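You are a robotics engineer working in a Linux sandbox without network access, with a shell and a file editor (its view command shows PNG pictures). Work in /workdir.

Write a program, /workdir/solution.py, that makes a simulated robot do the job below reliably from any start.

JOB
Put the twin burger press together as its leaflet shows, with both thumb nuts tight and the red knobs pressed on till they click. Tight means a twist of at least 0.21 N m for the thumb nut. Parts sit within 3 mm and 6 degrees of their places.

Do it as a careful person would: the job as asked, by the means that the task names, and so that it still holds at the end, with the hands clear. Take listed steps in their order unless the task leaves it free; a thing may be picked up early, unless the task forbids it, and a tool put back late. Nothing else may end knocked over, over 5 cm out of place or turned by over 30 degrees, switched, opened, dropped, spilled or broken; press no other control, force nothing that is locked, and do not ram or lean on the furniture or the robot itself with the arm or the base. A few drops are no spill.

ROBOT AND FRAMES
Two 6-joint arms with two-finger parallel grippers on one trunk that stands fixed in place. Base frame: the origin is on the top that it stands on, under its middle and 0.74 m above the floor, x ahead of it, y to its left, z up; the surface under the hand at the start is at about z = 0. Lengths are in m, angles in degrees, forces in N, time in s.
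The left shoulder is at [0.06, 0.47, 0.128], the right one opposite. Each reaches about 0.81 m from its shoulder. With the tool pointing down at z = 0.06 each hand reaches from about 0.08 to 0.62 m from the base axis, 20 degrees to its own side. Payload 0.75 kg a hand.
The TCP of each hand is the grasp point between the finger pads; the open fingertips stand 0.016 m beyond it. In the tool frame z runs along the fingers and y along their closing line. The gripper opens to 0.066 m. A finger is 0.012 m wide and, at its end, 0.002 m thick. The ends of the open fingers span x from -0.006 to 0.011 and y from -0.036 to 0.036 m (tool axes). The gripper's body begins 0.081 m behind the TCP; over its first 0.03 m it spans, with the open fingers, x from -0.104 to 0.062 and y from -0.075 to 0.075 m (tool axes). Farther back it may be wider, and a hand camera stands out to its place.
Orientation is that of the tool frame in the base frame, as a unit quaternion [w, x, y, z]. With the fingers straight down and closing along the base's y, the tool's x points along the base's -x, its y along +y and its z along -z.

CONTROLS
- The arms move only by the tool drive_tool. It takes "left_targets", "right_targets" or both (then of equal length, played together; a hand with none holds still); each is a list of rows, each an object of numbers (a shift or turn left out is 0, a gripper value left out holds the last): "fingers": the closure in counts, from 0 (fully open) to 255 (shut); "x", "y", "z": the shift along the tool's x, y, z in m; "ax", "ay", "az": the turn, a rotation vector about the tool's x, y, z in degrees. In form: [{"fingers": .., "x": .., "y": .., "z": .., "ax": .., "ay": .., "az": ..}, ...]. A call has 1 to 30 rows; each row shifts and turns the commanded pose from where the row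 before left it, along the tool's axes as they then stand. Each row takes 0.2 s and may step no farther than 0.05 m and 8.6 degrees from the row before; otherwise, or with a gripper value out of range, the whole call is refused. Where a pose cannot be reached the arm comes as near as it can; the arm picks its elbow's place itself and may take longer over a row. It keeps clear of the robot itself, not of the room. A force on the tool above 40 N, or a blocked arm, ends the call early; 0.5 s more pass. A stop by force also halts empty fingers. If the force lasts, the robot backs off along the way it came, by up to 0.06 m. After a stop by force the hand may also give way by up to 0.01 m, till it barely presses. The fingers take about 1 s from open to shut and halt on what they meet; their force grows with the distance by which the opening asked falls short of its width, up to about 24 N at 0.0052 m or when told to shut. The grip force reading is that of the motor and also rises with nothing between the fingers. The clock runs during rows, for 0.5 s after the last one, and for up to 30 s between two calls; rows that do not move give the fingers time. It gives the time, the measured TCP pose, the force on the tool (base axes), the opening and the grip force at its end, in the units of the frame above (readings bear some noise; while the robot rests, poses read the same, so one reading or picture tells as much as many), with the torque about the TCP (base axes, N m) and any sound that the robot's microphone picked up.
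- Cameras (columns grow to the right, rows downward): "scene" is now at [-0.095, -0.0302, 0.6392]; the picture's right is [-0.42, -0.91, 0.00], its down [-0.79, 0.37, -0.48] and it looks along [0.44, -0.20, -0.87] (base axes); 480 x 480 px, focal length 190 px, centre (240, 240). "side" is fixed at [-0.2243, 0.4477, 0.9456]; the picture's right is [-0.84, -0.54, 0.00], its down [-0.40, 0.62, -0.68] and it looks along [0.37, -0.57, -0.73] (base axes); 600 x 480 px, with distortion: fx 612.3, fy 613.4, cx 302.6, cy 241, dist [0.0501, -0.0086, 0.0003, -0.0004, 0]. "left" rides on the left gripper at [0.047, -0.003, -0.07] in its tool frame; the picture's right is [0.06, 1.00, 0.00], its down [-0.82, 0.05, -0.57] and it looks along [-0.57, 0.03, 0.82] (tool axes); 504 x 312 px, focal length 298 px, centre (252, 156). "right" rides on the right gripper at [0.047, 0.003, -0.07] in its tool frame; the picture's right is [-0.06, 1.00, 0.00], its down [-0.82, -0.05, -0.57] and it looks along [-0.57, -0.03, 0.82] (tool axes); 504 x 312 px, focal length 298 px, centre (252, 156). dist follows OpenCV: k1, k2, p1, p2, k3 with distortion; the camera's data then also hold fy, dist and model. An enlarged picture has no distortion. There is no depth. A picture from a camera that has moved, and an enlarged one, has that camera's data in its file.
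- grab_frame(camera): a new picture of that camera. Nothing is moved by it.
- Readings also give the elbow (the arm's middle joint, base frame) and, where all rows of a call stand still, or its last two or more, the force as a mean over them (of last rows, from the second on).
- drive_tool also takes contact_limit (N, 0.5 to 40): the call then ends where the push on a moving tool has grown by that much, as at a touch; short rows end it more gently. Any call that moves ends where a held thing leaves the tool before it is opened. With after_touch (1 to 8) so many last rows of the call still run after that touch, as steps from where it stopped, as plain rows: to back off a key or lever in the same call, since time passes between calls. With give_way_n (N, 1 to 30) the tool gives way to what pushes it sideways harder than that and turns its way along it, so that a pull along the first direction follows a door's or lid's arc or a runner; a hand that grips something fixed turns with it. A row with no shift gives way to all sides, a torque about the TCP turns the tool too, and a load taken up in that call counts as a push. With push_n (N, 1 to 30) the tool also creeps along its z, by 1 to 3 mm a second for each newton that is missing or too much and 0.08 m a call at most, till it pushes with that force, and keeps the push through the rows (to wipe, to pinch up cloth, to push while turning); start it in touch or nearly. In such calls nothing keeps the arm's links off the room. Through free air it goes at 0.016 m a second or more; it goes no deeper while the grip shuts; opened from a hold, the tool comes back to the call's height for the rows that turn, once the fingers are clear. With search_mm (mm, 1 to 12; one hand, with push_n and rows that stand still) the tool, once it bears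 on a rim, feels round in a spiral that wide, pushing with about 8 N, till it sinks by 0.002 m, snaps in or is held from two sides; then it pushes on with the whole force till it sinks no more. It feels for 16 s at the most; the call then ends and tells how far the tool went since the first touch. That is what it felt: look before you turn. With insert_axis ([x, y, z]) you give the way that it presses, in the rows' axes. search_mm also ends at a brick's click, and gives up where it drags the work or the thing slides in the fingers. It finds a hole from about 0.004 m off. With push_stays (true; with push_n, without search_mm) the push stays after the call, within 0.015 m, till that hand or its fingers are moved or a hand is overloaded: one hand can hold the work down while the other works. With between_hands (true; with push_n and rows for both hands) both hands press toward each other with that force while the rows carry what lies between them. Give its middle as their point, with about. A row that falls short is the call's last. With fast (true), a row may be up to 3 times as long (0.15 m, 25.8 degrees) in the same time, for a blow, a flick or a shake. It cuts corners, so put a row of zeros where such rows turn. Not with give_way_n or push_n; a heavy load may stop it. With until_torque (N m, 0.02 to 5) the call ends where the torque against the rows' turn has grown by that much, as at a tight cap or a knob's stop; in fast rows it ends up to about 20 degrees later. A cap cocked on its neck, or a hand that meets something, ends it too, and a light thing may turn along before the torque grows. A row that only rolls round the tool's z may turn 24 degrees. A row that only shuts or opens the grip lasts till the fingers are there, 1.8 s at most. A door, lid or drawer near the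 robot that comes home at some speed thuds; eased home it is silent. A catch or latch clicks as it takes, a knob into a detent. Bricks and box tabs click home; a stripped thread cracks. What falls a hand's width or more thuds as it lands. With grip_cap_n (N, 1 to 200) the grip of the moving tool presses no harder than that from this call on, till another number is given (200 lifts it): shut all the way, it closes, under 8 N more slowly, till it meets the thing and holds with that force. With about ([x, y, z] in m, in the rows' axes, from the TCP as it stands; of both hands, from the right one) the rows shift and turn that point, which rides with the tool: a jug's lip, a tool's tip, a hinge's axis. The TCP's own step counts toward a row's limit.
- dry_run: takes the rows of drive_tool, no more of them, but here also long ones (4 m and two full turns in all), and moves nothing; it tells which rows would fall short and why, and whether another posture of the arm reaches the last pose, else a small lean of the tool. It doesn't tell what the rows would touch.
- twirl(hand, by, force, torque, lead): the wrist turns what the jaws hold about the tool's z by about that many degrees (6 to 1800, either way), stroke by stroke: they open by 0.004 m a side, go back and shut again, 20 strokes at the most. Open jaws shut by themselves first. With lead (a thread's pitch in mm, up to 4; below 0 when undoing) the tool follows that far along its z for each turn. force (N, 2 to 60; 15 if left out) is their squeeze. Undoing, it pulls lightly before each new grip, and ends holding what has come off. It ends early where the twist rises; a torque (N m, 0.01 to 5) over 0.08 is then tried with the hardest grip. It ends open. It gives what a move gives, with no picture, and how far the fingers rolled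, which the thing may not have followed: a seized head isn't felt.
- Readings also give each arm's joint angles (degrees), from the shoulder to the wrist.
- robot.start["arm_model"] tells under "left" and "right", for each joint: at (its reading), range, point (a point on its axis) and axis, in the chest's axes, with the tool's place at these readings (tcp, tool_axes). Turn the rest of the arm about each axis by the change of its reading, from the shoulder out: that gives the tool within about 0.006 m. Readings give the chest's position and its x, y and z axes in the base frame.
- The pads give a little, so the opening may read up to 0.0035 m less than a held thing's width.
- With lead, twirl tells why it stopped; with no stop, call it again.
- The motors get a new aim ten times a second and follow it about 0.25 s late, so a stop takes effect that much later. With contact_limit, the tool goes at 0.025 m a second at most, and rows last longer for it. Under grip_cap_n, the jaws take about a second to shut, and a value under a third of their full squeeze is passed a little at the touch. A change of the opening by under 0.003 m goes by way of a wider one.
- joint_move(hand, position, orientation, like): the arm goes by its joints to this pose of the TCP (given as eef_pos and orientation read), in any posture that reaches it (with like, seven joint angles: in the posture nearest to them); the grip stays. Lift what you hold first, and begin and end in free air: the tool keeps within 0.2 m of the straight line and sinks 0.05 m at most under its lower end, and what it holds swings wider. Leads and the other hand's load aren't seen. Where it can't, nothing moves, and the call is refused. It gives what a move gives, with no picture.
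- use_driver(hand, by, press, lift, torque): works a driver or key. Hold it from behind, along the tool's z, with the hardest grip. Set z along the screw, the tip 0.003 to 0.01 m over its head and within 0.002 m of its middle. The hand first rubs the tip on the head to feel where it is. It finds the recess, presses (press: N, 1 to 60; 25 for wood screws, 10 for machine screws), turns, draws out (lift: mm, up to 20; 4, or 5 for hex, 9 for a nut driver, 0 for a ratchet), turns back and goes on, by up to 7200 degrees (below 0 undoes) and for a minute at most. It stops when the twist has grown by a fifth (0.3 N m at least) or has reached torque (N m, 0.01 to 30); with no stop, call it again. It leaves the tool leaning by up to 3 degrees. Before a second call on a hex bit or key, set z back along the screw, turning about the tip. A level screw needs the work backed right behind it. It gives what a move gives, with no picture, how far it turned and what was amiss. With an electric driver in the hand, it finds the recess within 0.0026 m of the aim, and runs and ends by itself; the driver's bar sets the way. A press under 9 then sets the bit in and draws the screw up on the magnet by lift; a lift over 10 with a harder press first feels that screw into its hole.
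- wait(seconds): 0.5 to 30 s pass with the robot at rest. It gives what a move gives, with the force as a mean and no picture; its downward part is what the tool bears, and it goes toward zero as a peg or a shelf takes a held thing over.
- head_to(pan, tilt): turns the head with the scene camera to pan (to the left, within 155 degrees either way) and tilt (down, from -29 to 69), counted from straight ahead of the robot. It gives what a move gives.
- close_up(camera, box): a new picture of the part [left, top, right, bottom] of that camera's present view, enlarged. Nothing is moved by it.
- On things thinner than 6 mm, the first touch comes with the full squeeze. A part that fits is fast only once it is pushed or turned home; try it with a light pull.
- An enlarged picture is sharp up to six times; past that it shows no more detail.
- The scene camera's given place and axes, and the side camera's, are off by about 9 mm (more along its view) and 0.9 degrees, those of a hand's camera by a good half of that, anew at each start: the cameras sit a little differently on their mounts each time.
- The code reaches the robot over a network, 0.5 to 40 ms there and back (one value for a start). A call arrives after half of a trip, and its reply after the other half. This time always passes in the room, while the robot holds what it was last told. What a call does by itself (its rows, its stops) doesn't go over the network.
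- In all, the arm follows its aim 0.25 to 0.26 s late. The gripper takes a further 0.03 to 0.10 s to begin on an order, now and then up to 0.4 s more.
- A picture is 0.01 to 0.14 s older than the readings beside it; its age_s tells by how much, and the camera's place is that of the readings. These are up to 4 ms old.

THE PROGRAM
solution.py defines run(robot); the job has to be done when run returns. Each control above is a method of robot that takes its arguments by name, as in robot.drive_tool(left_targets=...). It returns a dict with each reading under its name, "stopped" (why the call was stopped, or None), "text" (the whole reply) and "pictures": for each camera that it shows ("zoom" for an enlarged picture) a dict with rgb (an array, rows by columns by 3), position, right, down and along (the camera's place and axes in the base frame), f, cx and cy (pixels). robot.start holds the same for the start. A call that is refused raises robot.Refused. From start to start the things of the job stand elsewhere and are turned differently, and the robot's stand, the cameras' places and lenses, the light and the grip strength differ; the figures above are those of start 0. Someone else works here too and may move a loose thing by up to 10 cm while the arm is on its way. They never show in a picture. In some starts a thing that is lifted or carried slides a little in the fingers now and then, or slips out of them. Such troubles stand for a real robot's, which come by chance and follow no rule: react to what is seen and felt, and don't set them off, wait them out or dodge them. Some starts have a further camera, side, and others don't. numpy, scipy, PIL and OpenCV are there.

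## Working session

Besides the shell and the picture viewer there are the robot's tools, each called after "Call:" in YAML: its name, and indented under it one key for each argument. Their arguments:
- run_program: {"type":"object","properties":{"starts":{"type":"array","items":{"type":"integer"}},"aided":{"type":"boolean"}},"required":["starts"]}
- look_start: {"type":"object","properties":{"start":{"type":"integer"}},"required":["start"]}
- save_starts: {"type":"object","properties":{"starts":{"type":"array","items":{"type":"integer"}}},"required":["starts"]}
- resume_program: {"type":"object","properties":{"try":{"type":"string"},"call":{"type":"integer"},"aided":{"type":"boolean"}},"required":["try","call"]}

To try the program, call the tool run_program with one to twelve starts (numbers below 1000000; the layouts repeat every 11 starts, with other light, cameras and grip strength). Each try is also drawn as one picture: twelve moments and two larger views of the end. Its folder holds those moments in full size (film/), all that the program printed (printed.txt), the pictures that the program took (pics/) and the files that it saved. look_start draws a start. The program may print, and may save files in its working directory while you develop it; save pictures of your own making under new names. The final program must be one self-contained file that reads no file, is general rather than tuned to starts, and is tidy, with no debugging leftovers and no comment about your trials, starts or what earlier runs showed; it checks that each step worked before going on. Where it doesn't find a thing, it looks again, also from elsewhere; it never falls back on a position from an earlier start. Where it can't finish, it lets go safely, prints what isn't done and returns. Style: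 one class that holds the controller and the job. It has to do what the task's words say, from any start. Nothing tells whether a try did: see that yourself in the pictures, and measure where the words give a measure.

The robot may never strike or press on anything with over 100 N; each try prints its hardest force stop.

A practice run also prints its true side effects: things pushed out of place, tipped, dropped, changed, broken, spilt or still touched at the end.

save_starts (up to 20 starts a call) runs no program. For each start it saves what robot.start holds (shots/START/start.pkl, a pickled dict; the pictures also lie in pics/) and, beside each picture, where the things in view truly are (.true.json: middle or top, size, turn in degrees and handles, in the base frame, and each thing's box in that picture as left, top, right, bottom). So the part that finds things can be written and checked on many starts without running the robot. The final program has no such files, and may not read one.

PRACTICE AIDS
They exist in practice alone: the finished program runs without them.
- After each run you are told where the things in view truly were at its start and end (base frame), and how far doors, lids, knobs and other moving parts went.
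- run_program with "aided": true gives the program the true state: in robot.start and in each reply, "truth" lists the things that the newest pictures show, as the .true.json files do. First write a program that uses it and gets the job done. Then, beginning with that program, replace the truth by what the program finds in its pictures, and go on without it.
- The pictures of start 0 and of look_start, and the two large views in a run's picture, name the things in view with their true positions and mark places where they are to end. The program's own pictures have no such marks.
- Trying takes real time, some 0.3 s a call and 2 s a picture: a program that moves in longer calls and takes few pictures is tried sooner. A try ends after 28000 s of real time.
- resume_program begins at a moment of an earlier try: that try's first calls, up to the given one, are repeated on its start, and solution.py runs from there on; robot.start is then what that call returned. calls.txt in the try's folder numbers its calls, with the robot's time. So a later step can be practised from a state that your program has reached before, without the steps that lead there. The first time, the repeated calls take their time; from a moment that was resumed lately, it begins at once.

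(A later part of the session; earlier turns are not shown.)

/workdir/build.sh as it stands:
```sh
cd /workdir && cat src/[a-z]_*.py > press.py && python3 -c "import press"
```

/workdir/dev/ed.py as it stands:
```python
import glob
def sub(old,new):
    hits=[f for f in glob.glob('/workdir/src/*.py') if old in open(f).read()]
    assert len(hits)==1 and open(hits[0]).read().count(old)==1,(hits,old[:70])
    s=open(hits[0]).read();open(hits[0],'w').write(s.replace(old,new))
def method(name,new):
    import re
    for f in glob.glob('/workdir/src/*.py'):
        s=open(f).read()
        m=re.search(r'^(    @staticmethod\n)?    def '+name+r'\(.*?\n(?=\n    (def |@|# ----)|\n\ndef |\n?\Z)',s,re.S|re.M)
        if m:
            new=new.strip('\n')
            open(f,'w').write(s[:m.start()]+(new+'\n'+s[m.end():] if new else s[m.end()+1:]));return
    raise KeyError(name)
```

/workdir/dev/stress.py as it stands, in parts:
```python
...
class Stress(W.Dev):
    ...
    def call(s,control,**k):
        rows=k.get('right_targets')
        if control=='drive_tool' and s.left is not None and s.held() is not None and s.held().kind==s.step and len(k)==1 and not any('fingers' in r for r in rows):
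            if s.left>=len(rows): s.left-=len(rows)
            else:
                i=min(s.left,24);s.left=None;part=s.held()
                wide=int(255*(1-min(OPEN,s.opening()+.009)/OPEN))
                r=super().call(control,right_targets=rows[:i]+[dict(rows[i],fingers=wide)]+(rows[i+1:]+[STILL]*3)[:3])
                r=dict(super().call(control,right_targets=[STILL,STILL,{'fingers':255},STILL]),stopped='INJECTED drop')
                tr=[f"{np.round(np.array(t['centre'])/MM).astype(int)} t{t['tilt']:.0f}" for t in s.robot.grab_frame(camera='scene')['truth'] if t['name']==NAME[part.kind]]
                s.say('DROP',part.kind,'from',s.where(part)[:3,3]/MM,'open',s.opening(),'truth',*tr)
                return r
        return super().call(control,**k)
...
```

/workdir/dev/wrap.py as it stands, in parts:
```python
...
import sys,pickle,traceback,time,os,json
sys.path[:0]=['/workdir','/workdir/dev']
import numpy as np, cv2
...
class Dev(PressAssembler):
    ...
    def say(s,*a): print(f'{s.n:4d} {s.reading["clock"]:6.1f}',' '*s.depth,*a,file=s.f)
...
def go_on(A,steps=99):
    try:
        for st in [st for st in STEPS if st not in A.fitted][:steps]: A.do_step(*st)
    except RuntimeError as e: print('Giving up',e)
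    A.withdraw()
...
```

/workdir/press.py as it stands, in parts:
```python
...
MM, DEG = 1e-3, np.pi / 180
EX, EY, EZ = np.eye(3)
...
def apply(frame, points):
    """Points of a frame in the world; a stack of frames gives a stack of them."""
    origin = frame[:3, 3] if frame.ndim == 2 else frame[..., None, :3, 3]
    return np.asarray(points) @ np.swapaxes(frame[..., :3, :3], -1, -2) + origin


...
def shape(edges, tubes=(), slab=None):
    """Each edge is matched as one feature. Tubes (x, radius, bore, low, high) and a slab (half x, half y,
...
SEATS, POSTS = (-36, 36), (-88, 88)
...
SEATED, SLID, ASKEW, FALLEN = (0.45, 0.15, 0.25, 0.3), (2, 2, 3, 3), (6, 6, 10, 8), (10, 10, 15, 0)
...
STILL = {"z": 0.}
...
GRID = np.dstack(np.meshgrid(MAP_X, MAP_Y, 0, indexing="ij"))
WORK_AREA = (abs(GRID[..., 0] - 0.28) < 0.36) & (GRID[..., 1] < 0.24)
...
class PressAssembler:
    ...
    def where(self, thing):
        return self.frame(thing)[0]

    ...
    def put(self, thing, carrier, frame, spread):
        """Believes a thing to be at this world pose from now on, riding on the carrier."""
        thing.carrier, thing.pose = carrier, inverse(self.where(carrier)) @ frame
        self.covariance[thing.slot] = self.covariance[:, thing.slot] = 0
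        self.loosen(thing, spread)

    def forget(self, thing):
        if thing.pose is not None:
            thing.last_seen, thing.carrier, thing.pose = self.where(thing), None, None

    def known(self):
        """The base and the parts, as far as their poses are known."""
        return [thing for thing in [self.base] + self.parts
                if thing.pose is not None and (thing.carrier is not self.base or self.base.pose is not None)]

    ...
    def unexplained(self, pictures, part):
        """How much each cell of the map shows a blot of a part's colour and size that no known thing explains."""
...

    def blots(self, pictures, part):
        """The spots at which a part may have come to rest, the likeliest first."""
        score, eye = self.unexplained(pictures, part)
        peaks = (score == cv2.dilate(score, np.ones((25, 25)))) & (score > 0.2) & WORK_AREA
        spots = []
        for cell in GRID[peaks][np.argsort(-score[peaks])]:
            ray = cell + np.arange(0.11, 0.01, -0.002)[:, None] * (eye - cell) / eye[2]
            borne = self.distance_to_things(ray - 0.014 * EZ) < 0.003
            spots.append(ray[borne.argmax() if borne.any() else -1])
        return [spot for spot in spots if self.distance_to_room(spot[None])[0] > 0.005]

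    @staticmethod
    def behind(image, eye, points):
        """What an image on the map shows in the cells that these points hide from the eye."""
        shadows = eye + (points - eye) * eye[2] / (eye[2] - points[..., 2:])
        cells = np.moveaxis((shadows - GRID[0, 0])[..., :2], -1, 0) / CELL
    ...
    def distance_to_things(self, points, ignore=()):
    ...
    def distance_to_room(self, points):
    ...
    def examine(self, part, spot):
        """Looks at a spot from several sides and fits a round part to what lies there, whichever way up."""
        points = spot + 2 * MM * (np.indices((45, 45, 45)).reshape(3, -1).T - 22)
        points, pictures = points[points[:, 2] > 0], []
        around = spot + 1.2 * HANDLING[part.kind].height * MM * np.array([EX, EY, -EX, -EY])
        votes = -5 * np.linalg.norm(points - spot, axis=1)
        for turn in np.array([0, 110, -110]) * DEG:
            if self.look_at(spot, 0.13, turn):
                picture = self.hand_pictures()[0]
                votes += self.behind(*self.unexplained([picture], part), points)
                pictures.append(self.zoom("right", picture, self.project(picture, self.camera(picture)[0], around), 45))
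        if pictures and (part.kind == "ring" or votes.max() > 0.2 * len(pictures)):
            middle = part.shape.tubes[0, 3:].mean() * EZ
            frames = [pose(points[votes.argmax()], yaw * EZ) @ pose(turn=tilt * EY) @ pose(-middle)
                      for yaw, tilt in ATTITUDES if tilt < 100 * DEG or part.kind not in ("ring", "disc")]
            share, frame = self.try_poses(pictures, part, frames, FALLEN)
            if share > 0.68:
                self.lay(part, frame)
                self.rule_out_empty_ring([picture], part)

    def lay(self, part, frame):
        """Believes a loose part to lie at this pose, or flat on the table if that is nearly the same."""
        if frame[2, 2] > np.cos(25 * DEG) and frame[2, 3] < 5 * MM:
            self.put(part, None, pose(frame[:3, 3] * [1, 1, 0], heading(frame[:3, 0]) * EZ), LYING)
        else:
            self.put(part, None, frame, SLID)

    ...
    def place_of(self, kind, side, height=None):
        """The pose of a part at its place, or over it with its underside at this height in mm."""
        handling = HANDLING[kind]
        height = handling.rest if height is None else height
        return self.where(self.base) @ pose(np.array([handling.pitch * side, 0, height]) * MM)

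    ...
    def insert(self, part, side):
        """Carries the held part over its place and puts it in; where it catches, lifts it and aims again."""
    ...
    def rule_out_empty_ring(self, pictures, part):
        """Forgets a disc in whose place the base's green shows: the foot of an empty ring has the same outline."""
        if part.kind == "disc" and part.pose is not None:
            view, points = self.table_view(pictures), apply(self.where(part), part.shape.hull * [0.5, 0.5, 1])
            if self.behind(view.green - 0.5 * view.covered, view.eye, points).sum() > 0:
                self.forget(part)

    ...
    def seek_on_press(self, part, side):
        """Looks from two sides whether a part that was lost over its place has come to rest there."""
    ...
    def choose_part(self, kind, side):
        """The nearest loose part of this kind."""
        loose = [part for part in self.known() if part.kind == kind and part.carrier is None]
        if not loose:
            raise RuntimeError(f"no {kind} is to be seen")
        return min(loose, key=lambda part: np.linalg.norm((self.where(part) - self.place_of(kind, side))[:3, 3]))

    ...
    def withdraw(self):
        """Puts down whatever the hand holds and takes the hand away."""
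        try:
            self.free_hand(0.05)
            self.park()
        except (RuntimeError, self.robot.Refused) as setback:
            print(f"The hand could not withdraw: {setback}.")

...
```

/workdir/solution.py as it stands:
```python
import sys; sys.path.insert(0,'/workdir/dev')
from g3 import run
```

```bash
cd /workdir && cat > tmp/e1.py <<'EOF'
import sys; sys.path.insert(0,'dev')
from ed import *
method('blots','''    def blots(self, pictures, part):
        """The spots at which a part may have come to rest, the likeliest first. On the press a ring shows no blot."""
        score, eye = self.unexplained(pictures, part)
        peaks = (score == cv2.dilate(score, np.ones((25, 25)))) & (score > 0.2) & WORK_AREA
        spots = []
        if part.kind == "ring" and self.base.pose is not None:
            spots = apply(self.where(self.base), [[x * MM, 0, 0.033] for x in POSTS + SEATS])
            spots = [spot for spot in spots if np.linalg.norm((spot - part.last_seen[:3, 3])[:2]) < 0.07]
        for cell in GRID[peaks][np.argsort(-score[peaks])]:
            ray = cell + np.arange(0.2, 0.01, -0.002)[:, None] * (eye - cell) / eye[2]
            borne = self.distance_to_things(ray - 0.014 * EZ) < 0.003
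            if self.distance_to_room(ray).min() > 0.005:
                spots.append(ray[borne.argmax() if borne.any() else -1])
        return spots
''')
sub('''            if share > 0.68:
                self.lay(part, frame)
                self.rule_out_empty_ring([picture], part)
''','''            if share > 0.68 and self.could_rest(part, frame):
                self.lay(part, frame)
                self.rule_out_empty_ring([picture], part)

    def could_rest(self, part, frame):
        """Whether something would bear a part in this pose, and neither the room nor its twin is there."""
        hull = apply(frame, part.shape.hull)
        twins = [self.where(other) for other in self.known() if other.kind == part.kind and other is not part]
        return (np.minimum(hull[:, 2], self.distance_to_things(hull, [part])).min() < 6 * MM
                and self.distance_to_room(hull).min() > -6 * MM
                and all(np.linalg.norm((twin - frame)[:3, 3]) > 10 * MM for twin in twins))
''')
EOF
python3 tmp/e1.py && sh build.sh && grep -n GREEN runs/044_start7/log.txt; grep -n "examine" src/*.py; cat > dev/g3.py <<'EOF'
import sys; sys.path[:0]=['/workdir','/workdir/dev']
import wrap as W, numpy as np, stress
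from press import *
def job7(A):
    # an empty ring, and a disc believed lost over it
    part=A.choose_part('disc',1);p=part.pose
    A.put(part,None,A.place_of('disc',1,80),SEATED);A.forget(part)
    A.seek_on_press(part,1);print('disc',part.pose is not None)
    A.withdraw()
def run(robot):
    if robot.start['clock']>100: W.run(robot,job7,('038_start7',161))
    else: W.run(robot,lambda A:W.go_on(A,1),('038_start8',40),cls=stress.Stress)
EOF
```

```text
172: 330  412.9   GREEN 0.00 of 1.00
src/e_job.py:40:    def examine(self, part, spot):
src/e_job.py:79:        views, examined = self.views(), []
src/e_job.py:86:                    self.examine(part, self.where(part)[:3, 3] + 0.012 * EZ)
src/e_job.py:88:                    if part.pose is None and all(np.linalg.norm(spot - other) > 0.012 for other in examined):
src/e_job.py:89:                        examined.append(spot)
src/e_job.py:90:                        self.examine(part, spot)
src/e_job.py:315:            self.examine(part, apply(frame, part.shape.tubes[0, 3:].mean() * EZ))
src/e_job.py:590:            self.examine(part, self.place_of(part.kind, side, handling.gates[0] + 5)[:3, 3])
```

Call:
resume_program:
  try: "038_start7"
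  call: 163
  aided: true

```text
start 7: the program ran to its end; ended at 254 s after 26 calls; force stops 0; side effects: none; picture: runs/046_start7/film.png
truly, at the start (base frame, m): press base middle [0.306, -0.248, 0.051], turned -95.0 degrees; press bridge middle [0.203, -0.233, 0.005], turned -88.0 degrees; mould ring middle [0.071, -0.191, 0.016], turned 72.0 degrees; mould disc middle [0.234, -0.063, 0.005], turned 45.0 degrees; press plunger middle [0.517, -0.5, 0.047], turned 49.0 degrees; mould ring middle [0.415, -0.185, 0.016], turned -125.0 degrees; mould disc middle [0.358, 0.071, 0.005], turned 88.0 degrees; press plunger middle [0.421, -0.475, 0.047], turned 48.0 degrees; thumb nut middle [0.219, -0.429, 0.008], turned 157.0 degrees; push knob middle [0.415, -0.279, 0.013], turned 158.0 degrees; thumb nut middle [0.43, -0.342, 0.008], turned -112.0 degrees; push knob middle [0.248, -0.572, 0.013], turned -147.0 degrees; mustard jar middle [0.34, 0.515, 0.053], turned -93.0 degrees; pump stand middle [0.333, 0.36, 0.02], turned -90.0 degrees; ketchup jar middle [0.24, 0.515, 0.053], turned -86.0 degrees; pump barrel middle [0.419, 0.215, 0.067], turned 90.0 degrees
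truly, at the end (base frame, m): press base middle [0.306, -0.248, 0.051], turned -95.0 degrees; press bridge middle [0.203, -0.233, 0.005], turned -88.0 degrees; mould ring middle [0.302, -0.284, 0.033], turned 28.0 degrees; mould disc middle [0.234, -0.063, 0.005], turned 45.0 degrees; press plunger middle [0.517, -0.5, 0.047], turned 49.0 degrees; mould ring middle [0.309, -0.213, 0.033], turned 138.0 degrees; mould disc middle [0.358, 0.071, 0.005], turned 88.0 degrees; press plunger middle [0.421, -0.475, 0.047], turned 48.0 degrees; thumb nut middle [0.219, -0.429, 0.008], turned 157.0 degrees; push knob middle [0.415, -0.279, 0.013], turned 158.0 degrees; thumb nut middle [0.43, -0.342, 0.008], turned -112.0 degrees; push knob middle [0.248, -0.572, 0.013], turned -147.0 degrees; mustard jar middle [0.34, 0.515, 0.053], turned -93.0 degrees; pump stand middle [0.333, 0.36, 0.02], turned -90.0 degrees; pump barrel middle [0.419, 0.215, 0.067], turned 90.0 degrees; pump barrel middle [0.371, 0.215, 0.067], turned 90.0 degrees
disc False
```

Call:
resume_program:
  try: "038_start8"
  call: 40
  aided: true

```text
start 8: the program ran to its end; ended at 233 s after 120 calls; force stops 0; side effects: none; picture: runs/047_start8/film.png
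truly, at the start (base frame, m): press base middle [0.211, -0.104, 0.051], turned 1.0 degrees; press bridge middle [0.085, -0.288, 0.005], turned 87.0 degrees; mould ring middle [0.39, -0.023, 0.016], turned -26.0 degrees; mould disc middle [0.432, -0.178, 0.005], turned 141.0 degrees; press plunger middle [0.312, -0.355, 0.047], turned 84.0 degrees; mould ring middle [0.437, -0.334, 0.016], turned 105.0 degrees; mould disc middle [0.297, 0.008, 0.005], turned 84.0 degrees; press plunger middle [0.23, -0.541, 0.047], turned -53.0 degrees; thumb nut middle [0.457, -0.443, 0.008], turned -173.0 degrees; push knob middle [0.184, -0.352, 0.013], turned 67.0 degrees; thumb nut middle [0.201, -0.442, 0.008], turned 54.0 degrees; push knob middle [0.3, -0.28, 0.013], turned -126.0 degrees; pump spout middle [0.309, 0.128, 0.011], turned -90.0 degrees; pump plunger middle [0.275, 0.215, 0.061], turned 90.0 degrees; pump plunger middle [0.323, 0.215, 0.061], turned 90.0 degrees; pump barrel middle [0.371, 0.215, 0.067], turned 90.0 degrees
truly, at the end (base frame, m): press base middle [0.211, -0.104, 0.051], turned 1.0 degrees; press bridge middle [0.085, -0.288, 0.005], turned 87.0 degrees; mould ring middle [0.247, -0.104, 0.033], turned 58.0 degrees; mould disc middle [0.432, -0.178, 0.005], turned 141.0 degrees; press plunger middle [0.312, -0.355, 0.047], turned 84.0 degrees; mould ring middle [0.437, -0.334, 0.016], turned 105.0 degrees; mould disc middle [0.297, 0.008, 0.005], turned 84.0 degrees; press plunger middle [0.23, -0.541, 0.047], turned -53.0 degrees; thumb nut middle [0.457, -0.443, 0.008], turned -173.0 degrees; push knob middle [0.184, -0.352, 0.013], turned 67.0 degrees; thumb nut middle [0.201, -0.442, 0.008], turned 54.0 degrees; push knob middle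 [0.3, -0.28, 0.013], turned -126.0 degrees; mustard jar middle [0.34, 0.515, 0.053], turned -93.0 degrees; ketchup jar middle [0.24, 0.515, 0.053], turned -86.0 degrees; pump stand middle [0.333, 0.36, 0.02], turned -90.0 degrees; screw collar middle [0.325, 0.603, 0.009], turned 90.0 degrees
Setback with a ring: the arm stopped: INJECTED drop.
```

```bash
cd /workdir && grep -v "DRY\|move \|grip \|choose" runs/046_start7/log.txt | cut -c1-170;  grep -v "DRY\|move \|grip \|choose" runs/047_start8/log.txt | cut -c1-170 | awk '/>> search/{f=1} f' | head -48
```

```text
 161  213.7  FORGET disc
 161  213.7  >> seek_on_press disc 1
 169  221.0   fit#42 disc ok 0.90 at [ 308.9 -224.2   14.2] d [ 1.1 -0.4 -2.8] tilt [-2.3  0.4] on base [35.7 -1.1 14.2] 
 169  221.0   GREEN 0.82 of 1.00
 169  221.0   FORGET disc
 169  221.0   >> examine disc
 182  243.3  >> withdraw
 184  246.0   >> back_off 0.05
 187  253.9  errors [-0.7  0.2 -0.2 -3.8  3.1  0.3] [-2.8  2.7  0.1] wall 0.18393026612116775 real 43.40812563896179
  92  117.4    >> search
 101  133.9     blots ring [290 -99  33] [ 238 -100   33]
 101  133.9     >> examine ring
 114  157.0      try#26 ring n=52 11s 0.88 tilt 1 yaw -157 [301 -88  18] top 0.88
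 114  157.0      LAY ring [300.8 -87.6  17.5] tilt 1 yaw -157
 114  157.0   >> take ring
 120  177.6    fit#27 ring ok 0.92 at [300.6 -87.4  17.4] d [-0.2  0.2 -0.1] tilt [ 0.2 -0.2] 
 124  180.5    fit#28 ring ok 0.91 at [300.5 -87.1  17.4] d [-0.1  0.3 -0. ] tilt [ 0.3 -0.2] 
 134  194.8    fit#29 ring ok 0.97 at [299.8 -86.6  47. ] d [-0.   0.2 -0.2] tilt [-0.1  0.3] in hand [ 2.5  0.  30. ] 1 
 134  194.8   >> insert ring 1
 135  194.8    TIGHT way 0.30 to [236.4 -98.5 145. ]
 137  200.6    fit#30 ring ok 0.96 at [239.  -99.4 121.5] d [-0.   0.1 -0. ] tilt [-0.8 -1. ] in hand [ 2.4  0.  30. ] 1 
 137  200.6    fit#31 base ok 0.95 at [ 202.  -101.2   -0. ] d [0.1 0.  0. ] tilt [0.1 0. ] yaw 1.3
 139  204.3    fit#32 ring ok 0.94 at [236.1 -99.8  33.4] d [-0.  0. -0.] tilt [ 0.1 -0.1] in hand [ 2.4  0.  30.1] 0 
 139  204.3    fit#33 base ok 0.88 at [ 201.6 -100.9   -0. ] d [-0.4  0.4  0. ] tilt [0.1 0. ] yaw 1.4
 139  204.3    >> lower_in ring 1
 148  215.4    fit#34 ring ok 0.98 at [ 237.1 -100.1   17.2] d [-0.  0. -0.] tilt [0.4 0.1] in hand [ 2.4  0.  30.1] 0 
 148  215.4    fit#35 base ok 0.82 0.83 at [ 201.7 -100.9   -0. ] d [ 0.  -0.1  0. ] tilt [0.1 0. ] yaw 1.3
 148  215.4    miss [0.6 0.1 0.4]
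 148  215.4   >> let_go ring base
 153  220.2   fit#36 base ok 0.91 at [ 201.9 -100.8   -0. ] d [ 0.3  0.1 -0. ] tilt [0.1 0. ] yaw 1.4
 153  220.2   fit#37 ring ok 0.98 at [237.9 -99.7  16.9] d [-0.   0.3 -0.1] tilt [0.2 0.1] on base [36.   0.2 16.9] 
 153  220.2   miss [ 0.2 -0.1  0.1]
 153  220.2  >> withdraw
 155  222.7   >> back_off 0.05
 159  232.9  errors [ 1.3  0.   0.1 -0.1  0.1  2.9] [-0.3 -1.3  5.5] wall 0.17739827933645635 real 246.43314599990845
```

```bash
cd /workdir && python3 - <<'EOF'
p='dev/stress.py';s=open(p).read()
s=s.replace("""                r=dict(super().call(control,right_targets=[STILL,STILL,{'fingers':255},STILL]),stopped='INJECTED drop')
""","""                r=super().call(control,right_targets=[STILL,STILL,{'fingers':255},STILL])
                try: r=super().call('joint_move',hand='right',position=list(r['right_eef_pos']),orientation=list(r['right_orientation']),like=list(r['right_joint angles']))
                except s.robot.Refused as e: s.say('resync refused',e)
                r=dict(r,stopped='INJECTED drop')
""")
open(p,'w').write(s)
EOF
printf "import sys; sys.path.insert(0,'/workdir/dev')\nfrom stress import run\n" > solution.py
```

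```text
(no output)
```

Call:
run_program:
  starts: [11,12,13,14,15,16,17,18]
  aided: true

```text
start 11: the program ran to its end; ended at 1233 s after 979 calls; force stops 0; side effects: none; picture: runs/048_start11/film.png
truly, at the start (base frame, m): press base middle [0.265, -0.21, 0.051], turned -90.0 degrees; press bridge middle [0.089, -0.279, 0.005], turned -180.0 degrees; mould ring middle [0.319, 0.08, 0.016], turned -7.0 degrees; mould disc middle [0.33, -0.006, 0.005], turned 10.0 degrees; press plunger middle [0.136, -0.077, 0.047], turned 132.0 degrees; mould ring middle [0.159, 0.114, 0.016], turned -7.0 degrees; mould disc middle [0.109, -0.2, 0.005], turned -34.0 degrees; press plunger middle [0.235, -0.411, 0.047], turned -27.0 degrees; thumb nut middle [0.318, -0.45, 0.008], turned -168.0 degrees; push knob middle [0.382, -0.3, 0.013], turned -65.0 degrees; thumb nut middle [0.036, -0.345, 0.008], turned -17.0 degrees; push knob middle [0.403, -0.405, 0.013], turned 122.0 degrees; mustard jar middle [0.29, 0.565, 0.053], turned -93.0 degrees; pump stand middle [0.283, 0.41, 0.02], turned -90.0 degrees; sauce pump leaflet middle [0.599, 0.41, 0.133], turned -90.0 degrees; pump barrel middle [0.369, 0.265, 0.067], turned 90.0 degrees
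truly, at the end (base frame, m): press base middle [0.262, -0.21, 0.051], turned -90.0 degrees; press bridge middle [0.262, -0.21, 0.085], turned -90.0 degrees; mould ring middle [0.263, -0.174, 0.033], turned -153.0 degrees; mould disc middle [0.263, -0.247, 0.022], turned 0.0 degrees; press plunger middle [0.263, -0.174, 0.074], turned -20.0 degrees; mould ring middle [0.262, -0.247, 0.033], turned -35.0 degrees; mould disc middle [0.264, -0.175, 0.022], turned -155.0 degrees; press plunger middle [0.262, -0.246, 0.074], turned 21.0 degrees; thumb nut middle [0.262, -0.298, 0.097], turned -118.0 degrees; push knob middle [0.263, -0.174, 0.125], turned -167.0 degrees; thumb nut middle [0.263, -0.122, 0.097], turned 99.0 degrees; push knob middle [0.262, -0.246, 0.125], turned 144.0 degrees; mustard jar middle [0.29, 0.565, 0.053], turned -93.0 degrees; pump stand middle [0.283, 0.41, 0.02], turned -90.0 degrees; sauce pump leaflet middle [0.599, 0.41, 0.133], turned -90.0 degrees; pump barrel middle [0.369, 0.265, 0.067], turned 90.0 degrees
Setback with a ring: the arm stopped: INJECTED drop.
Setback with a ring: the arm stopped: INJECTED drop.
Setback with a disc: the arm stopped: INJECTED drop.
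Setback with a plunger: the plunger is not where it was.
Setback with a knob: the arm stopped: INJECTED drop.
The press is put together.

start 12: the program ran to its end; ended at 1502 s after 1142 calls; force stops 0; side effects: none; picture: runs/048_start12/film.png
truly, at the start (base frame, m): press base middle [0.26, -0.176, 0.051], turned -92.0 degrees; press bridge middle [0.058, -0.16, 0.005], turned 148.0 degrees; mould ring middle [0.278, 0.097, 0.016], turned 138.0 degrees; mould disc middle [0.385, 0.095, 0.005], turned -8.0 degrees; press plunger middle [0.173, -0.36, 0.047], turned 40.0 degrees; mould ring middle [0.397, -0.037, 0.016], turned 97.0 degrees; mould disc middle [0.191, 0.076, 0.005], turned -98.0 degrees; press plunger middle [0.231, -0.479, 0.047], turned -174.0 degrees; thumb nut middle [0.047, -0.338, 0.008], turned -101.0 degrees; push knob middle [0.301, -0.332, 0.013], turned -109.0 degrees; thumb nut middle [0.347, -0.194, 0.008], turned 27.0 degrees; push knob middle [0.352, -0.465, 0.013], turned 35.0 degrees; pump spout middle [0.369, 0.178, 0.011], turned -90.0 degrees; pump spout middle [0.259, 0.178, 0.011], turned -90.0 degrees; pump barrel middle [0.369, 0.265, 0.067], turned 90.0 degrees; pump barrel middle [0.321, 0.265, 0.067], turned 90.0 degrees
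truly, at the end (base frame, m): press base middle [0.259, -0.176, 0.051], turned -91.0 degrees; press bridge middle [0.258, -0.177, 0.085], turned 89.0 degrees; mould ring middle [0.258, -0.212, 0.033], turned 19.0 degrees; mould disc middle [0.259, -0.213, 0.022], turned -27.0 degrees; press plunger middle [0.26, -0.14, 0.074], turned -23.0 degrees; mould ring middle [0.26, -0.14, 0.033], turned -1.0 degrees; mould disc middle [0.261, -0.141, 0.022], turned 111.0 degrees; press plunger middle [0.258, -0.212, 0.074], turned -102.0 degrees; thumb nut middle [0.257, -0.264, 0.097], turned -141.0 degrees; push knob middle [0.26, -0.14, 0.125], turned -169.0 degrees; thumb nut middle [0.261, -0.088, 0.097], turned -166.0 degrees; push knob middle [0.258, -0.212, 0.125], turned 107.0 degrees; pump stand middle [0.283, 0.41, 0.02], turned -90.0 degrees; pump barrel middle [0.321, 0.265, 0.067], turned 90.0 degrees; pump barrel middle [0.369, 0.265, 0.067], turned 90.0 degrees; pump plunger middle [0.273, 0.265, 0.061], turned 90.0 degrees
Setback with a ring: the arm stopped: stopped in row 7 (right hand): the held thing left the tool; the commanded pose is now the measured one.
Setback with a plunger: the arm stopped: stopped in row 2 (right hand): the held thing left the tool; the commanded pose is now the measured one.
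Setback with a plunger: the plunger has shifted in the fingers.
Setback with a nut: the arm stopped: INJECTED drop.
Setback with a nut: the arm stopped: INJECTED drop.
Setback with a knob: the arm stopped: INJECTED drop.
The press is put together.

start 13: the program ran to its end; ended at 1546 s after 1190 calls; force stops 0; side effects: none; picture: runs/048_start13/film.png
truly, at the start (base frame, m): press base middle [0.34, -0.202, 0.051], turned 96.0 degrees; press bridge middle [0.037, -0.3, 0.005], turned 86.0 degrees; mould ring middle [0.149, -0.043, 0.016], turned -151.0 degrees; mould disc middle [0.224, -0.186, 0.005], turned -105.0 degrees; press plunger middle [0.16, -0.573, 0.047], turned -58.0 degrees; mould ring middle [0.22, 0.054, 0.016], turned -176.0 degrees; mould disc middle [0.394, 0.007, 0.005], turned -170.0 degrees; press plunger middle [0.165, -0.402, 0.047], turned 108.0 degrees; thumb nut middle [0.486, -0.439, 0.008], turned -6.0 degrees; push knob middle [0.2, -0.334, 0.013], turned -147.0 degrees; thumb nut middle [0.39, -0.478, 0.008], turned -165.0 degrees; push knob middle [0.326, -0.507, 0.013], turned 119.0 degrees; mustard jar middle [0.34, 0.515, 0.053], turned -93.0 degrees; ketchup jar middle [0.24, 0.515, 0.053], turned -86.0 degrees; pump stand middle [0.333, 0.36, 0.02], turned -90.0 degrees; pump barrel middle [0.419, 0.215, 0.067], turned 90.0 degrees
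truly, at the end (base frame, m): press base middle [0.338, -0.203, 0.051], turned 96.0 degrees; press bridge middle [0.337, -0.203, 0.085], turned 96.0 degrees; mould ring middle [0.334, -0.166, 0.033], turned 18.0 degrees; mould disc middle [0.334, -0.168, 0.022], turned 86.0 degrees; press plunger middle [0.341, -0.239, 0.074], turned 47.0 degrees; mould ring middle [0.342, -0.239, 0.033], turned 166.0 degrees; mould disc middle [0.341, -0.238, 0.022], turned -173.0 degrees; press plunger middle [0.334, -0.167, 0.074], turned -5.0 degrees; thumb nut middle [0.328, -0.115, 0.097], turned -92.0 degrees; push knob middle [0.164, -0.408, 0.014], turned 156.0 degrees; thumb nut middle [0.347, -0.29, 0.097], turned 138.0 degrees; push knob middle [0.326, -0.507, 0.013], turned 119.0 degrees; mustard jar middle [0.34, 0.515, 0.053], turned -93.0 degrees; ketchup jar middle [0.24, 0.515, 0.053], turned -86.0 degrees; pump stand middle [0.333, 0.36, 0.02], turned -90.0 degrees; pump barrel middle [0.419, 0.215, 0.067], turned 90.0 degrees
Setback with a ring: the arm stopped: INJECTED drop.
Setback with a ring: the arm stopped: INJECTED drop.
Setback with a plunger: the arm stopped: INJECTED drop.
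Setback with a nut: the arm stopped: INJECTED drop.
Setback with a knob: the arm stopped: INJECTED drop.
Setback with a knob: there is no way to take the knob.
Setback with a knob: there is no way to take the knob.
Setback with a knob: there is no way to take the knob.
Setback with a knob: there is no way to take the knob.
Setback with a knob: there is no way to take the knob.
Setback with a knob: there is no way to take the knob.
Setback with a knob: there is no way to take the knob.
Setback with a knob: there is no way to take the knob.
Giving up: the knob could not be fitted.
Not fitted: knob, knob.

start 14: the program ran to its end; ended at 1241 s after 944 calls; force stops 0; side effects: none; picture: runs/048_start14/film.png
truly, at the start (base frame, m): press base middle [0.239, -0.25, 0.051], turned -85.0 degrees; press bridge middle [0.316, 0.026, 0.005], turned -33.0 degrees; mould ring middle [0.359, -0.244, 0.016], turned -102.0 degrees; mould disc middle [0.095, 0.016, 0.005], turned 113.0 degrees; press plunger middle [0.268, -0.455, 0.047], turned 170.0 degrees; mould ring middle [0.082, -0.3, 0.016], turned 158.0 degrees; mould disc middle [0.087, -0.132, 0.005], turned 146.0 degrees; press plunger middle [0.375, -0.145, 0.047], turned 161.0 degrees; thumb nut middle [0.184, -0.514, 0.008], turned 81.0 degrees; push knob middle [0.335, -0.368, 0.013], turned -174.0 degrees; thumb nut middle [0.304, -0.531, 0.008], turned 118.0 degrees; push knob middle [0.37, -0.449, 0.013], turned 3.0 degrees; mustard jar middle [0.29, 0.565, 0.053], turned -93.0 degrees; pump stand middle [0.283, 0.41, 0.02], turned -90.0 degrees; sauce pump leaflet middle [0.599, 0.41, 0.133], turned -90.0 degrees; pump barrel middle [0.369, 0.265, 0.067], turned 90.0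 degrees
truly, at the end (base frame, m): press base middle [0.238, -0.25, 0.051], turned -85.0 degrees; press bridge middle [0.238, -0.25, 0.085], turned -85.0 degrees; mould ring middle [0.235, -0.215, 0.033], turned 171.0 degrees; mould disc middle [0.242, -0.285, 0.022], turned 121.0 degrees; press plunger middle [0.241, -0.285, 0.074], turned -148.0 degrees; mould ring middle [0.242, -0.286, 0.033], turned 147.0 degrees; mould disc middle [0.235, -0.213, 0.022], turned 12.0 degrees; press plunger middle [0.235, -0.214, 0.074], turned -94.0 degrees; thumb nut middle [0.23, -0.162, 0.097], turned 42.0 degrees; push knob middle [0.235, -0.214, 0.125], turned 96.0 degrees; thumb nut middle [0.246, -0.338, 0.097], turned 83.0 degrees; push knob middle [0.241, -0.285, 0.125], turned 39.0 degrees; mustard jar middle [0.29, 0.565, 0.053], turned -93.0 degrees; pump stand middle [0.283, 0.41, 0.02], turned -90.0 degrees; sauce pump leaflet middle [0.599, 0.41, 0.133], turned -90.0 degrees; pump barrel middle [0.369, 0.265, 0.067], turned 90.0 degrees
Setback with a ring: the arm stopped: INJECTED drop.
Setback with a ring: the arm stopped: INJECTED drop.
Setback with a disc: the arm stopped: INJECTED drop.
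Setback with a plunger: the arm stopped: INJECTED drop.
Setback with a plunger: the arm stopped: INJECTED drop.
Setback with a knob: the arm stopped: INJECTED drop.
The press is put together.

start 15: the program ran to its end; ended at 1092 s after 876 calls; force stops 0; side effects: none; picture: runs/048_start15/film.png
truly, at the start (base frame, m): press base middle [0.192, -0.173, 0.051], turned -17.0 degrees; press bridge middle [0.398, -0.017, 0.005], turned -87.0 degrees; mould ring middle [0.356, -0.303, 0.016], turned 26.0 degrees; mould disc middle [0.32, 0.099, 0.005], turned 172.0 degrees; press plunger middle [0.212, -0.021, 0.047], turned -147.0 degrees; mould ring middle [0.328, 0.001, 0.016], turned -100.0 degrees; mould disc middle [0.22, 0.095, 0.005], turned 48.0 degrees; press plunger middle [0.107, -0.301, 0.047], turned -123.0 degrees; thumb nut middle [0.005, -0.355, 0.008], turned -100.0 degrees; push knob middle [0.495, -0.429, 0.013], turned -101.0 degrees; thumb nut middle [0.323, -0.485, 0.008], turned -39.0 degrees; push knob middle [0.198, -0.426, 0.013], turned -134.0 degrees; pump stand middle [0.333, 0.41, 0.02], turned -90.0 degrees; pump barrel middle [0.419, 0.265, 0.067], turned 90.0 degrees; pump barrel middle [0.371, 0.265, 0.067], turned 90.0 degrees; pump plunger middle [0.323, 0.265, 0.061], turned 90.0 degrees
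truly, at the end (base frame, m): press base middle [0.191, -0.175, 0.051], turned -16.0 degrees; press bridge middle [0.191, -0.175, 0.085], turned 164.0 degrees; mould ring middle [0.225, -0.185, 0.033], turned 120.0 degrees; mould disc middle [0.226, -0.185, 0.022], turned -170.0 degrees; press plunger middle [0.226, -0.184, 0.074], turned -72.0 degrees; mould ring middle [0.156, -0.164, 0.033], turned -136.0 degrees; mould disc middle [0.157, -0.165, 0.022], turned -61.0 degrees; press plunger middle [0.156, -0.164, 0.074], turned -27.0 degrees; thumb nut middle [0.107, -0.15, 0.097], turned 109.0 degrees; push knob middle [0.226, -0.184, 0.125], turned 123.0 degrees; thumb nut middle [0.275, -0.2, 0.097], turned 84.0 degrees; push knob middle [0.156, -0.164, 0.125], turned -160.0 degrees; pump stand middle [0.333, 0.41, 0.02], turned -90.0 degrees; pump barrel middle [0.419, 0.265, 0.067], turned 90.0 degrees; pump barrel middle [0.371, 0.265, 0.067], turned 90.0 degrees; pump plunger middle [0.323, 0.265, 0.061], turned 90.0 degrees
Setback with a disc: the arm stopped: INJECTED drop.
The press is put together.

start 16: the program ran to its end; ended at 1350 s after 1056 calls; force stops 0; side effects: none; picture: runs/048_start16/film.png
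truly, at the start (base frame, m): press base middle [0.223, -0.216, 0.051], turned -5.0 degrees; press bridge middle [0.408, -0.284, 0.005], turned -75.0 degrees; mould ring middle [0.074, -0.094, 0.016], turned 93.0 degrees; mould disc middle [0.195, 0.071, 0.005], turned 80.0 degrees; press plunger middle [0.148, -0.379, 0.047], turned -83.0 degrees; mould ring middle [0.24, -0.064, 0.016], turned -153.0 degrees; mould disc middle [0.396, -0.114, 0.005], turned 85.0 degrees; press plunger middle [0.387, -0.47, 0.047], turned 87.0 degrees; thumb nut middle [0.234, -0.309, 0.008], turned 92.0 degrees; push knob middle [0.195, -0.507, 0.013], turned -141.0 degrees; thumb nut middle [0.255, -0.419, 0.008], turned 137.0 degrees; push knob middle [0.405, -0.585, 0.013], turned -40.0 degrees; pump spout middle [0.309, 0.128, 0.011], turned -90.0 degrees; valve ball middle [0.217, 0.167, 0.019], turned 90.0 degrees; pump plunger middle [0.275, 0.215, 0.061], turned 90.0 degrees; pump plunger middle [0.323, 0.215, 0.061], turned 90.0 degrees
truly, at the end (base frame, m): press base middle [0.223, -0.22, 0.051], turned -7.0 degrees; press bridge middle [0.222, -0.22, 0.085], turned 173.0 degrees; mould ring middle [0.258, -0.224, 0.033], turned -143.0 degrees; mould disc middle [0.258, -0.225, 0.022], turned 112.0 degrees; press plunger middle [0.187, -0.215, 0.074], turned -122.0 degrees; mould ring middle [0.187, -0.216, 0.033], turned 170.0 degrees; mould disc middle [0.188, -0.216, 0.022], turned 12.0 degrees; press plunger middle [0.258, -0.224, 0.074], turned -121.0 degrees; thumb nut middle [0.136, -0.209, 0.097], turned 135.0 degrees; push knob middle [0.187, -0.215, 0.125], turned -111.0 degrees; thumb nut middle [0.31, -0.231, 0.097], turned -161.0 degrees; push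 knob middle [0.258, -0.224, 0.125], turned -6.0 degrees; pump stand middle [0.333, 0.36, 0.02], turned -90.0 degrees; drip pan middle [0.216, 0.36, 0.008], turned -92.0 degrees; pump barrel middle [0.371, 0.215, 0.067], turned 90.0 degrees; pump plunger middle [0.275, 0.215, 0.061], turned 90.0 degrees
Setback with a disc: the arm stopped: INJECTED drop.
Setback with a knob: the arm stopped: INJECTED drop.
Setback with a knob: the arm stopped: stopped in row 9 (right hand): the held thing left the tool; the commanded pose is now the measured one.
Setback with a knob: the knob is not where it was.
Setback with a knob: the knob is not where it was.
Setback with a knob: the knob is not where it was.
Setback with a knob: the knob is not where it was.
Setback with a knob: the knob is not where it was.
Setback with a knob: the knob is not where it was.
Setback with a knob: the knob is not where it was.
Giving up: the knob could not be fitted.
Not fitted: knob.

start 17: the program ran to its end; ended at 1513 s after 1124 calls; force stops 0; side effects: none; picture: runs/048_start17/film.png
truly, at the start (base frame, m): press base middle [0.303, -0.265, 0.051], turned -93.0 degrees; press bridge middle [0.212, -0.268, 0.005], turned -89.0 degrees; mould ring middle [0.319, -0.104, 0.016], turned 90.0 degrees; mould disc middle [0.289, -0.005, 0.005], turned 26.0 degrees; press plunger middle [0.311, -0.502, 0.047], turned 116.0 degrees; mould ring middle [0.101, -0.288, 0.016], turned 144.0 degrees; mould disc middle [0.15, 0.115, 0.005], turned -43.0 degrees; press plunger middle [0.158, -0.548, 0.047], turned -123.0 degrees; thumb nut middle [0.401, -0.219, 0.008], turned -122.0 degrees; push knob middle [0.399, -0.364, 0.013], turned 172.0 degrees; thumb nut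 middle [0.361, -0.42, 0.008], turned -23.0 degrees; push knob middle [0.499, -0.457, 0.013], turned 34.0 degrees; mustard jar middle [0.34, 0.515, 0.053], turned -93.0 degrees; pump stand middle [0.333, 0.36, 0.02], turned -90.0 degrees; ketchup jar middle [0.24, 0.515, 0.053], turned -86.0 degrees; pump barrel middle [0.419, 0.215, 0.067], turned 90.0 degrees
truly, at the end (base frame, m): press base middle [0.301, -0.264, 0.051], turned -93.0 degrees; press bridge middle [0.302, -0.264, 0.085], turned -93.0 degrees; mould ring middle [0.304, -0.228, 0.033], turned -2.0 degrees; mould disc middle [0.304, -0.228, 0.022], turned -122.0 degrees; press plunger middle [0.304, -0.227, 0.074], turned -39.0 degrees; mould ring middle [0.3, -0.3, 0.033], turned 121.0 degrees; mould disc middle [0.299, -0.301, 0.022], turned -14.0 degrees; press plunger middle [0.3, -0.299, 0.074], turned -29.0 degrees; thumb nut middle [0.306, -0.177, 0.097], turned 104.0 degrees; push knob middle [0.304, -0.227, 0.125], turned 79.0 degrees; thumb nut middle [0.297, -0.352, 0.097], turned -44.0 degrees; push knob middle [0.3, -0.299, 0.125], turned 85.0 degrees; mustard jar middle [0.34, 0.515, 0.053], turned -93.0 degrees; pump stand middle [0.333, 0.36, 0.02], turned -90.0 degrees; ketchup jar middle [0.24, 0.515, 0.053], turned -86.0 degrees; pump barrel middle [0.419, 0.215, 0.067], turned 90.0 degrees
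Setback with a ring: the arm stopped: INJECTED drop.
Setback with a plunger: the arm stopped: INJECTED drop.
Setback with a plunger: the fingers met something at the plunger.
Setback with a nut: the arm stopped: INJECTED drop.
Setback with a nut: the arm stopped: stopped in row 5 (right hand): the held thing left the tool; the commanded pose is now the measured one.
Setback with a knob: the arm stopped: INJECTED drop.
The press is put together.

start 18: the program ran to its end; ended at 1769 s after 3176 calls; force stops 0; side effects: none; picture: runs/048_start18/film.png
truly, at the start (base frame, m): press base middle [0.306, -0.248, 0.051], turned -95.0 degrees; press bridge middle [0.203, -0.233, 0.005], turned -88.0 degrees; mould ring middle [0.071, -0.191, 0.016], turned 72.0 degrees; mould disc middle [0.234, -0.063, 0.005], turned 45.0 degrees; press plunger middle [0.517, -0.5, 0.047], turned 49.0 degrees; mould ring middle [0.415, -0.185, 0.016], turned -125.0 degrees; mould disc middle [0.358, 0.071, 0.005], turned 88.0 degrees; press plunger middle [0.421, -0.475, 0.047], turned 48.0 degrees; thumb nut middle [0.219, -0.429, 0.008], turned 157.0 degrees; push knob middle [0.415, -0.279, 0.013], turned 158.0 degrees; thumb nut middle [0.43, -0.342, 0.008], turned -112.0 degrees; push knob middle [0.248, -0.572, 0.013], turned -147.0 degrees; mustard jar middle [0.34, 0.515, 0.053], turned -93.0 degrees; pump stand middle [0.333, 0.36, 0.02], turned -90.0 degrees; ketchup jar middle [0.24, 0.515, 0.053], turned -86.0 degrees; pump barrel middle [0.419, 0.215, 0.067], turned 90.0 degrees
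truly, at the end (base frame, m): press base middle [0.306, -0.248, 0.051], turned -95.0 degrees; press bridge middle [0.203, -0.233, 0.005], turned -88.0 degrees; mould ring middle [0.302, -0.285, 0.033], turned 32.0 degrees; mould disc middle [0.309, -0.214, 0.022], turned 117.0 degrees; press plunger middle [0.517, -0.5, 0.047], turned 49.0 degrees; mould ring middle [0.309, -0.213, 0.033], turned 130.0 degrees; mould disc middle [0.309, -0.214, 0.032], turned 83.0 degrees; press plunger middle [0.421, -0.475, 0.047], turned 48.0 degrees; thumb nut middle [0.219, -0.429, 0.008], turned 157.0 degrees; push knob middle [0.415, -0.279, 0.013], turned 158.0 degrees; thumb nut middle [0.43, -0.342, 0.008], turned -112.0 degrees; push knob middle [0.248, -0.572, 0.013], turned -147.0 degrees; pump stand middle [0.333, 0.36, 0.02], turned -90.0 degrees; pump barrel middle [0.419, 0.215, 0.067], turned 90.0 degrees; pump barrel middle [0.371, 0.215, 0.067], turned 90.0 degrees; drip pan middle [0.216, 0.36, 0.008], turned -92.0 degrees
Setback with a ring: the ring is not where it was.
Setback with a ring: the arm stopped: INJECTED drop.
Setback with a disc: the arm stopped: INJECTED drop.
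Setback with a disc: the arm stopped: INJECTED drop.
Setback with a disc: the arm stopped: stopped in row 14 (right hand): the held thing left the tool; the commanded pose is now the measured one.
Setback with a disc: no disc is to be seen.
Setback with a disc: no disc is to be seen.
Setback with a disc: no disc is to be seen.
Setback with a disc: no disc is to be seen.
Setback with a disc: no disc is to be seen.
Setback with a disc: no disc is to be seen.
Setback with a disc: no disc is to be seen.
Giving up: the disc could not be fitted.
Not fitted: disc, plunger, plunger, bridge, nut, nut, knob, knob.
```

```bash
cd /workdir && grep -c leant runs/048_*/log.txt | tr '\n' ' '; grep -h "TIGHT" runs/048_*/log.txt | awk '{print $5}' | sort -n | head -20 | tr '\n' ' '; echo; grep -v "DRY\|move \|grip \|choose" runs/048_start16/log.txt | cut -c1-190 | awk '/do_step knob -1/{f=1} f' | head -90
```

```text
runs/048_start11/log.txt:0 runs/048_start12/log.txt:0 runs/048_start13/log.txt:0 runs/048_start14/log.txt:0 runs/048_start15/log.txt:0 runs/048_start16/log.txt:0 runs/048_start17/log.txt:0 runs/048_start18/log.txt:0 -0.29 -0.29 -0.29 -0.29 -0.28 0.00 
 778  955.9  >> do_step knob -1
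 778  955.9   >> take knob
 784  967.1    fit#189 knob ok 1.00 at [ 403.1 -582.5    0. ] d [-1.3  2.2  0. ] tilt [-0.  0.] 
 788  970.0    fit#190 knob ok 0.98 at [ 402.8 -582.4    0. ] d [-0.3  0.1  0. ] tilt [-0.  0.] 
 800  984.8    fit#191 knob ok 0.83 0.97 at [ 398.9 -579.5   30.1] d [ 0.3 -0.7  2.4] tilt [ 1.1 -1.4] in hand [ 2.9  0.1 25.5] 7 
 800  984.8   >> insert knob -1
 805  990.4    fit#192 knob ok 0.99 at [ 255.2 -219.3  153.9] d [ 0.2 -0.1  0.2] tilt [0.5 0.2] in hand [ 3.1  0.2 25.4] 7 
 805  990.4    fit#193 base ok 0.91 at [ 222.2 -215.6   -0. ] d [ 0.  -0.1  0. ] tilt [-0.1  0.1] yaw 172.4
 805  990.4    fit#194 plunger ok 0.82 0.84 at [ 257.7 -219.8   27.1] d [-0.  0.  0.] tilt [-0.1  0.2] on base [-35.8  -0.6  27. ] 
 809  992.9    fit#195 knob ok 0.98 at [ 257.1 -218.   130.5] d [ 0.1 -0.1  0.1] tilt [-0.2  0.4] in hand [ 3.3  0.3 25.3] 6 
 809  992.9    fit#196 base ok 0.95 at [ 222.4 -215.6   -0. ] d [0.2 0.  0. ] tilt [-0.1  0.1] yaw 172.3
 809  992.9    fit#197 plunger ok 0.92 at [ 257.9 -219.8   27.1] d [ 0. -0. -0.] tilt [-0.1  0.1] on base [-35.8  -0.6  27. ] 
 809  992.9    >> lower_in knob -1
 816 1003.5     DROP knob from [ 257.3 -218.   120.2] open 0.0308 truth [ 187 -215  125] t0 [ 259 -223  126] t2
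 816 1003.5     !! lower_in the arm stopped: INJECTED drop
 816 1003.5   >> recover knob -1 knob
 817 1004.8    CALL drive_tool {} heard: snap tool [ 251.8 -215.3  144.7] open 0.0308
 819 1004.8    fit#198 knob NO 0.11 0.50 at [ 257.2 -218.1  120. ] d [0. 0. 0.] tilt [-0.2 -0.1] in hand [ 3.3  0.3 25.3] 6 
 819 1004.8    fit#199 knob NO 0.50 at [ 257.2 -218.1  120. ] d [0. 0. 0.] tilt [-0.2 -0.1] in hand [ 3.3  0.3 25.3] 6 
 819 1004.8    try#200 knob n=35 5s 0.96 tilt 53 yaw -29 [ 246 -212  119] top 0.97
 819 1004.8    fit#201 knob ok 0.95 at [ 246.1 -211.7  118.8] d [ 0.   0.1 -0.1] tilt [ 39.7 -22.8] in hand [-9.6 -0.7 24.9] 60 
 819 1004.8    miss [14.5  7.3 53.1]
 819 1004.8    >> back_off
 821 1013.6    >> set_aside knob
 823 1016.4     CALL drive_tool {} stopped in row 9 (right hand): the held thing left the tool; the commanded pose is now the measured one tool [ 252.  -148.1  176.3] open 0.0
 823 1016.4     !! set_aside the arm stopped: stopped in row 9 (right hand): the held thing left the tool; the commanded pose is now the measured one
 823 1016.4   >> recover knob -1 knob
 824 1017.7    FORGET knob
 825 1018.9    >> back_off 0.046
 827 1021.9    >> seek_on_press knob -1
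 827 1021.9    >> search
 836 1029.4     fit#202 knob ok 0.95 at [ 335.6 -266.     0. ] d [-3.4 -2.2  0. ] tilt [-0.  0.] 
 836 1029.4     >> examine knob
 849 1049.9   >> take knob
 855 1062.8    fit#203 knob NO 0.35 at [ 335.6 -266.     0. ] d [0. 0. 0.] tilt [-0.  0.] 
 855 1062.8    FORGET knob
 855 1062.8    !! take the knob is not where it was
 855 1062.8   >> recover knob -1 knob
 857 1065.1    >> back_off 0.046
 859 1067.6    >> seek_on_press knob -1
 859 1067.6    >> search
 869 1076.1     fit#204 knob ok 0.95 at [ 335.6 -266.     0. ] d [-3.4 -2.2  0. ] tilt [-0.  0.] 
 869 1076.1     >> examine knob
 882 1096.5   >> take knob
 888 1109.3    fit#205 knob NO 0.32 at [ 335.6 -266.     0. ] d [0. 0. 0.] tilt [-0.  0.] 
 888 1109.3    FORGET knob
 888 1109.3    !! take the knob is not where it was
 888 1109.3   >> recover knob -1 knob
 890 1111.7    >> back_off 0.046
 892 1114.2    >> seek_on_press knob -1
 892 1114.2    >> search
 901 1121.7     fit#206 knob ok 0.95 at [ 335.6 -266.1    0. ] d [-3.4 -2.2  0. ] tilt [-0.  0.] 
 901 1121.7     >> examine knob
 914 1142.1   >> take knob
 920 1154.8    fit#207 knob NO 0.36 at [ 335.6 -266.1    0. ] d [0. 0. 0.] tilt [-0.  0.] 
 920 1154.8    FORGET knob
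 920 1154.8    !! take the knob is not where it was
 920 1154.8   >> recover knob -1 knob
 922 1157.2    >> back_off 0.046
 924 1159.6    >> seek_on_press knob -1
 924 1159.6    >> search
 933 1167.2     fit#208 knob ok 0.95 at [ 335.7 -266.1    0. ] d [-3.3 -2.2  0. ] tilt [-0.  0.] 
 933 1167.2     >> examine knob
 946 1187.6   >> take knob
 952 1200.4    fit#209 knob NO 0.35 at [ 335.7 -266.1    0. ] d [0. 0. 0.] tilt [-0.  0.] 
 952 1200.4    FORGET knob
 952 1200.4    !! take the knob is not where it was
 952 1200.4   >> recover knob -1 knob
 954 1202.8    >> back_off 0.046
 956 1205.3    >> seek_on_press knob -1
 956 1205.3    >> search
 965 1212.8     fit#210 knob ok 0.95 at [ 335.7 -266.1    0. ] d [-3.3 -2.2  0. ] tilt [-0.  0.] 
 965 1212.8     >> examine knob
 978 1233.3   >> take knob
 984 1246.1    fit#211 knob NO 0.38 at [ 335.7 -266.1    0. ] d [0. 0. 0.] tilt [-0.  0.] 
 984 1246.1    FORGET knob
 984 1246.1    !! take the knob is not where it was
 984 1246.1   >> recover knob -1 knob
 986 1248.6    >> back_off 0.046
 988 1251.0    >> seek_on_press knob -1
 988 1251.0    >> search
 997 1258.5     fit#212 knob ok 0.95 at [ 335.7 -266.1    0. ] d [-3.3 -2.2  0. ] tilt [-0.  0.] 
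 997 1258.5     >> examine knob
1010 1279.0   >> take knob
1016 1291.9    fit#213 knob NO 0.36 at [ 335.7 -266.1    0. ] d [0. 0. 0.] tilt [-0.  0.] 
1016 1291.9    FORGET knob
1016 1291.9    !! take the knob is not where it was
1016 1291.9   >> recover knob -1 knob
1018 1294.4    >> back_off 0.046
1020 1296.8    >> seek_on_press knob -1
```

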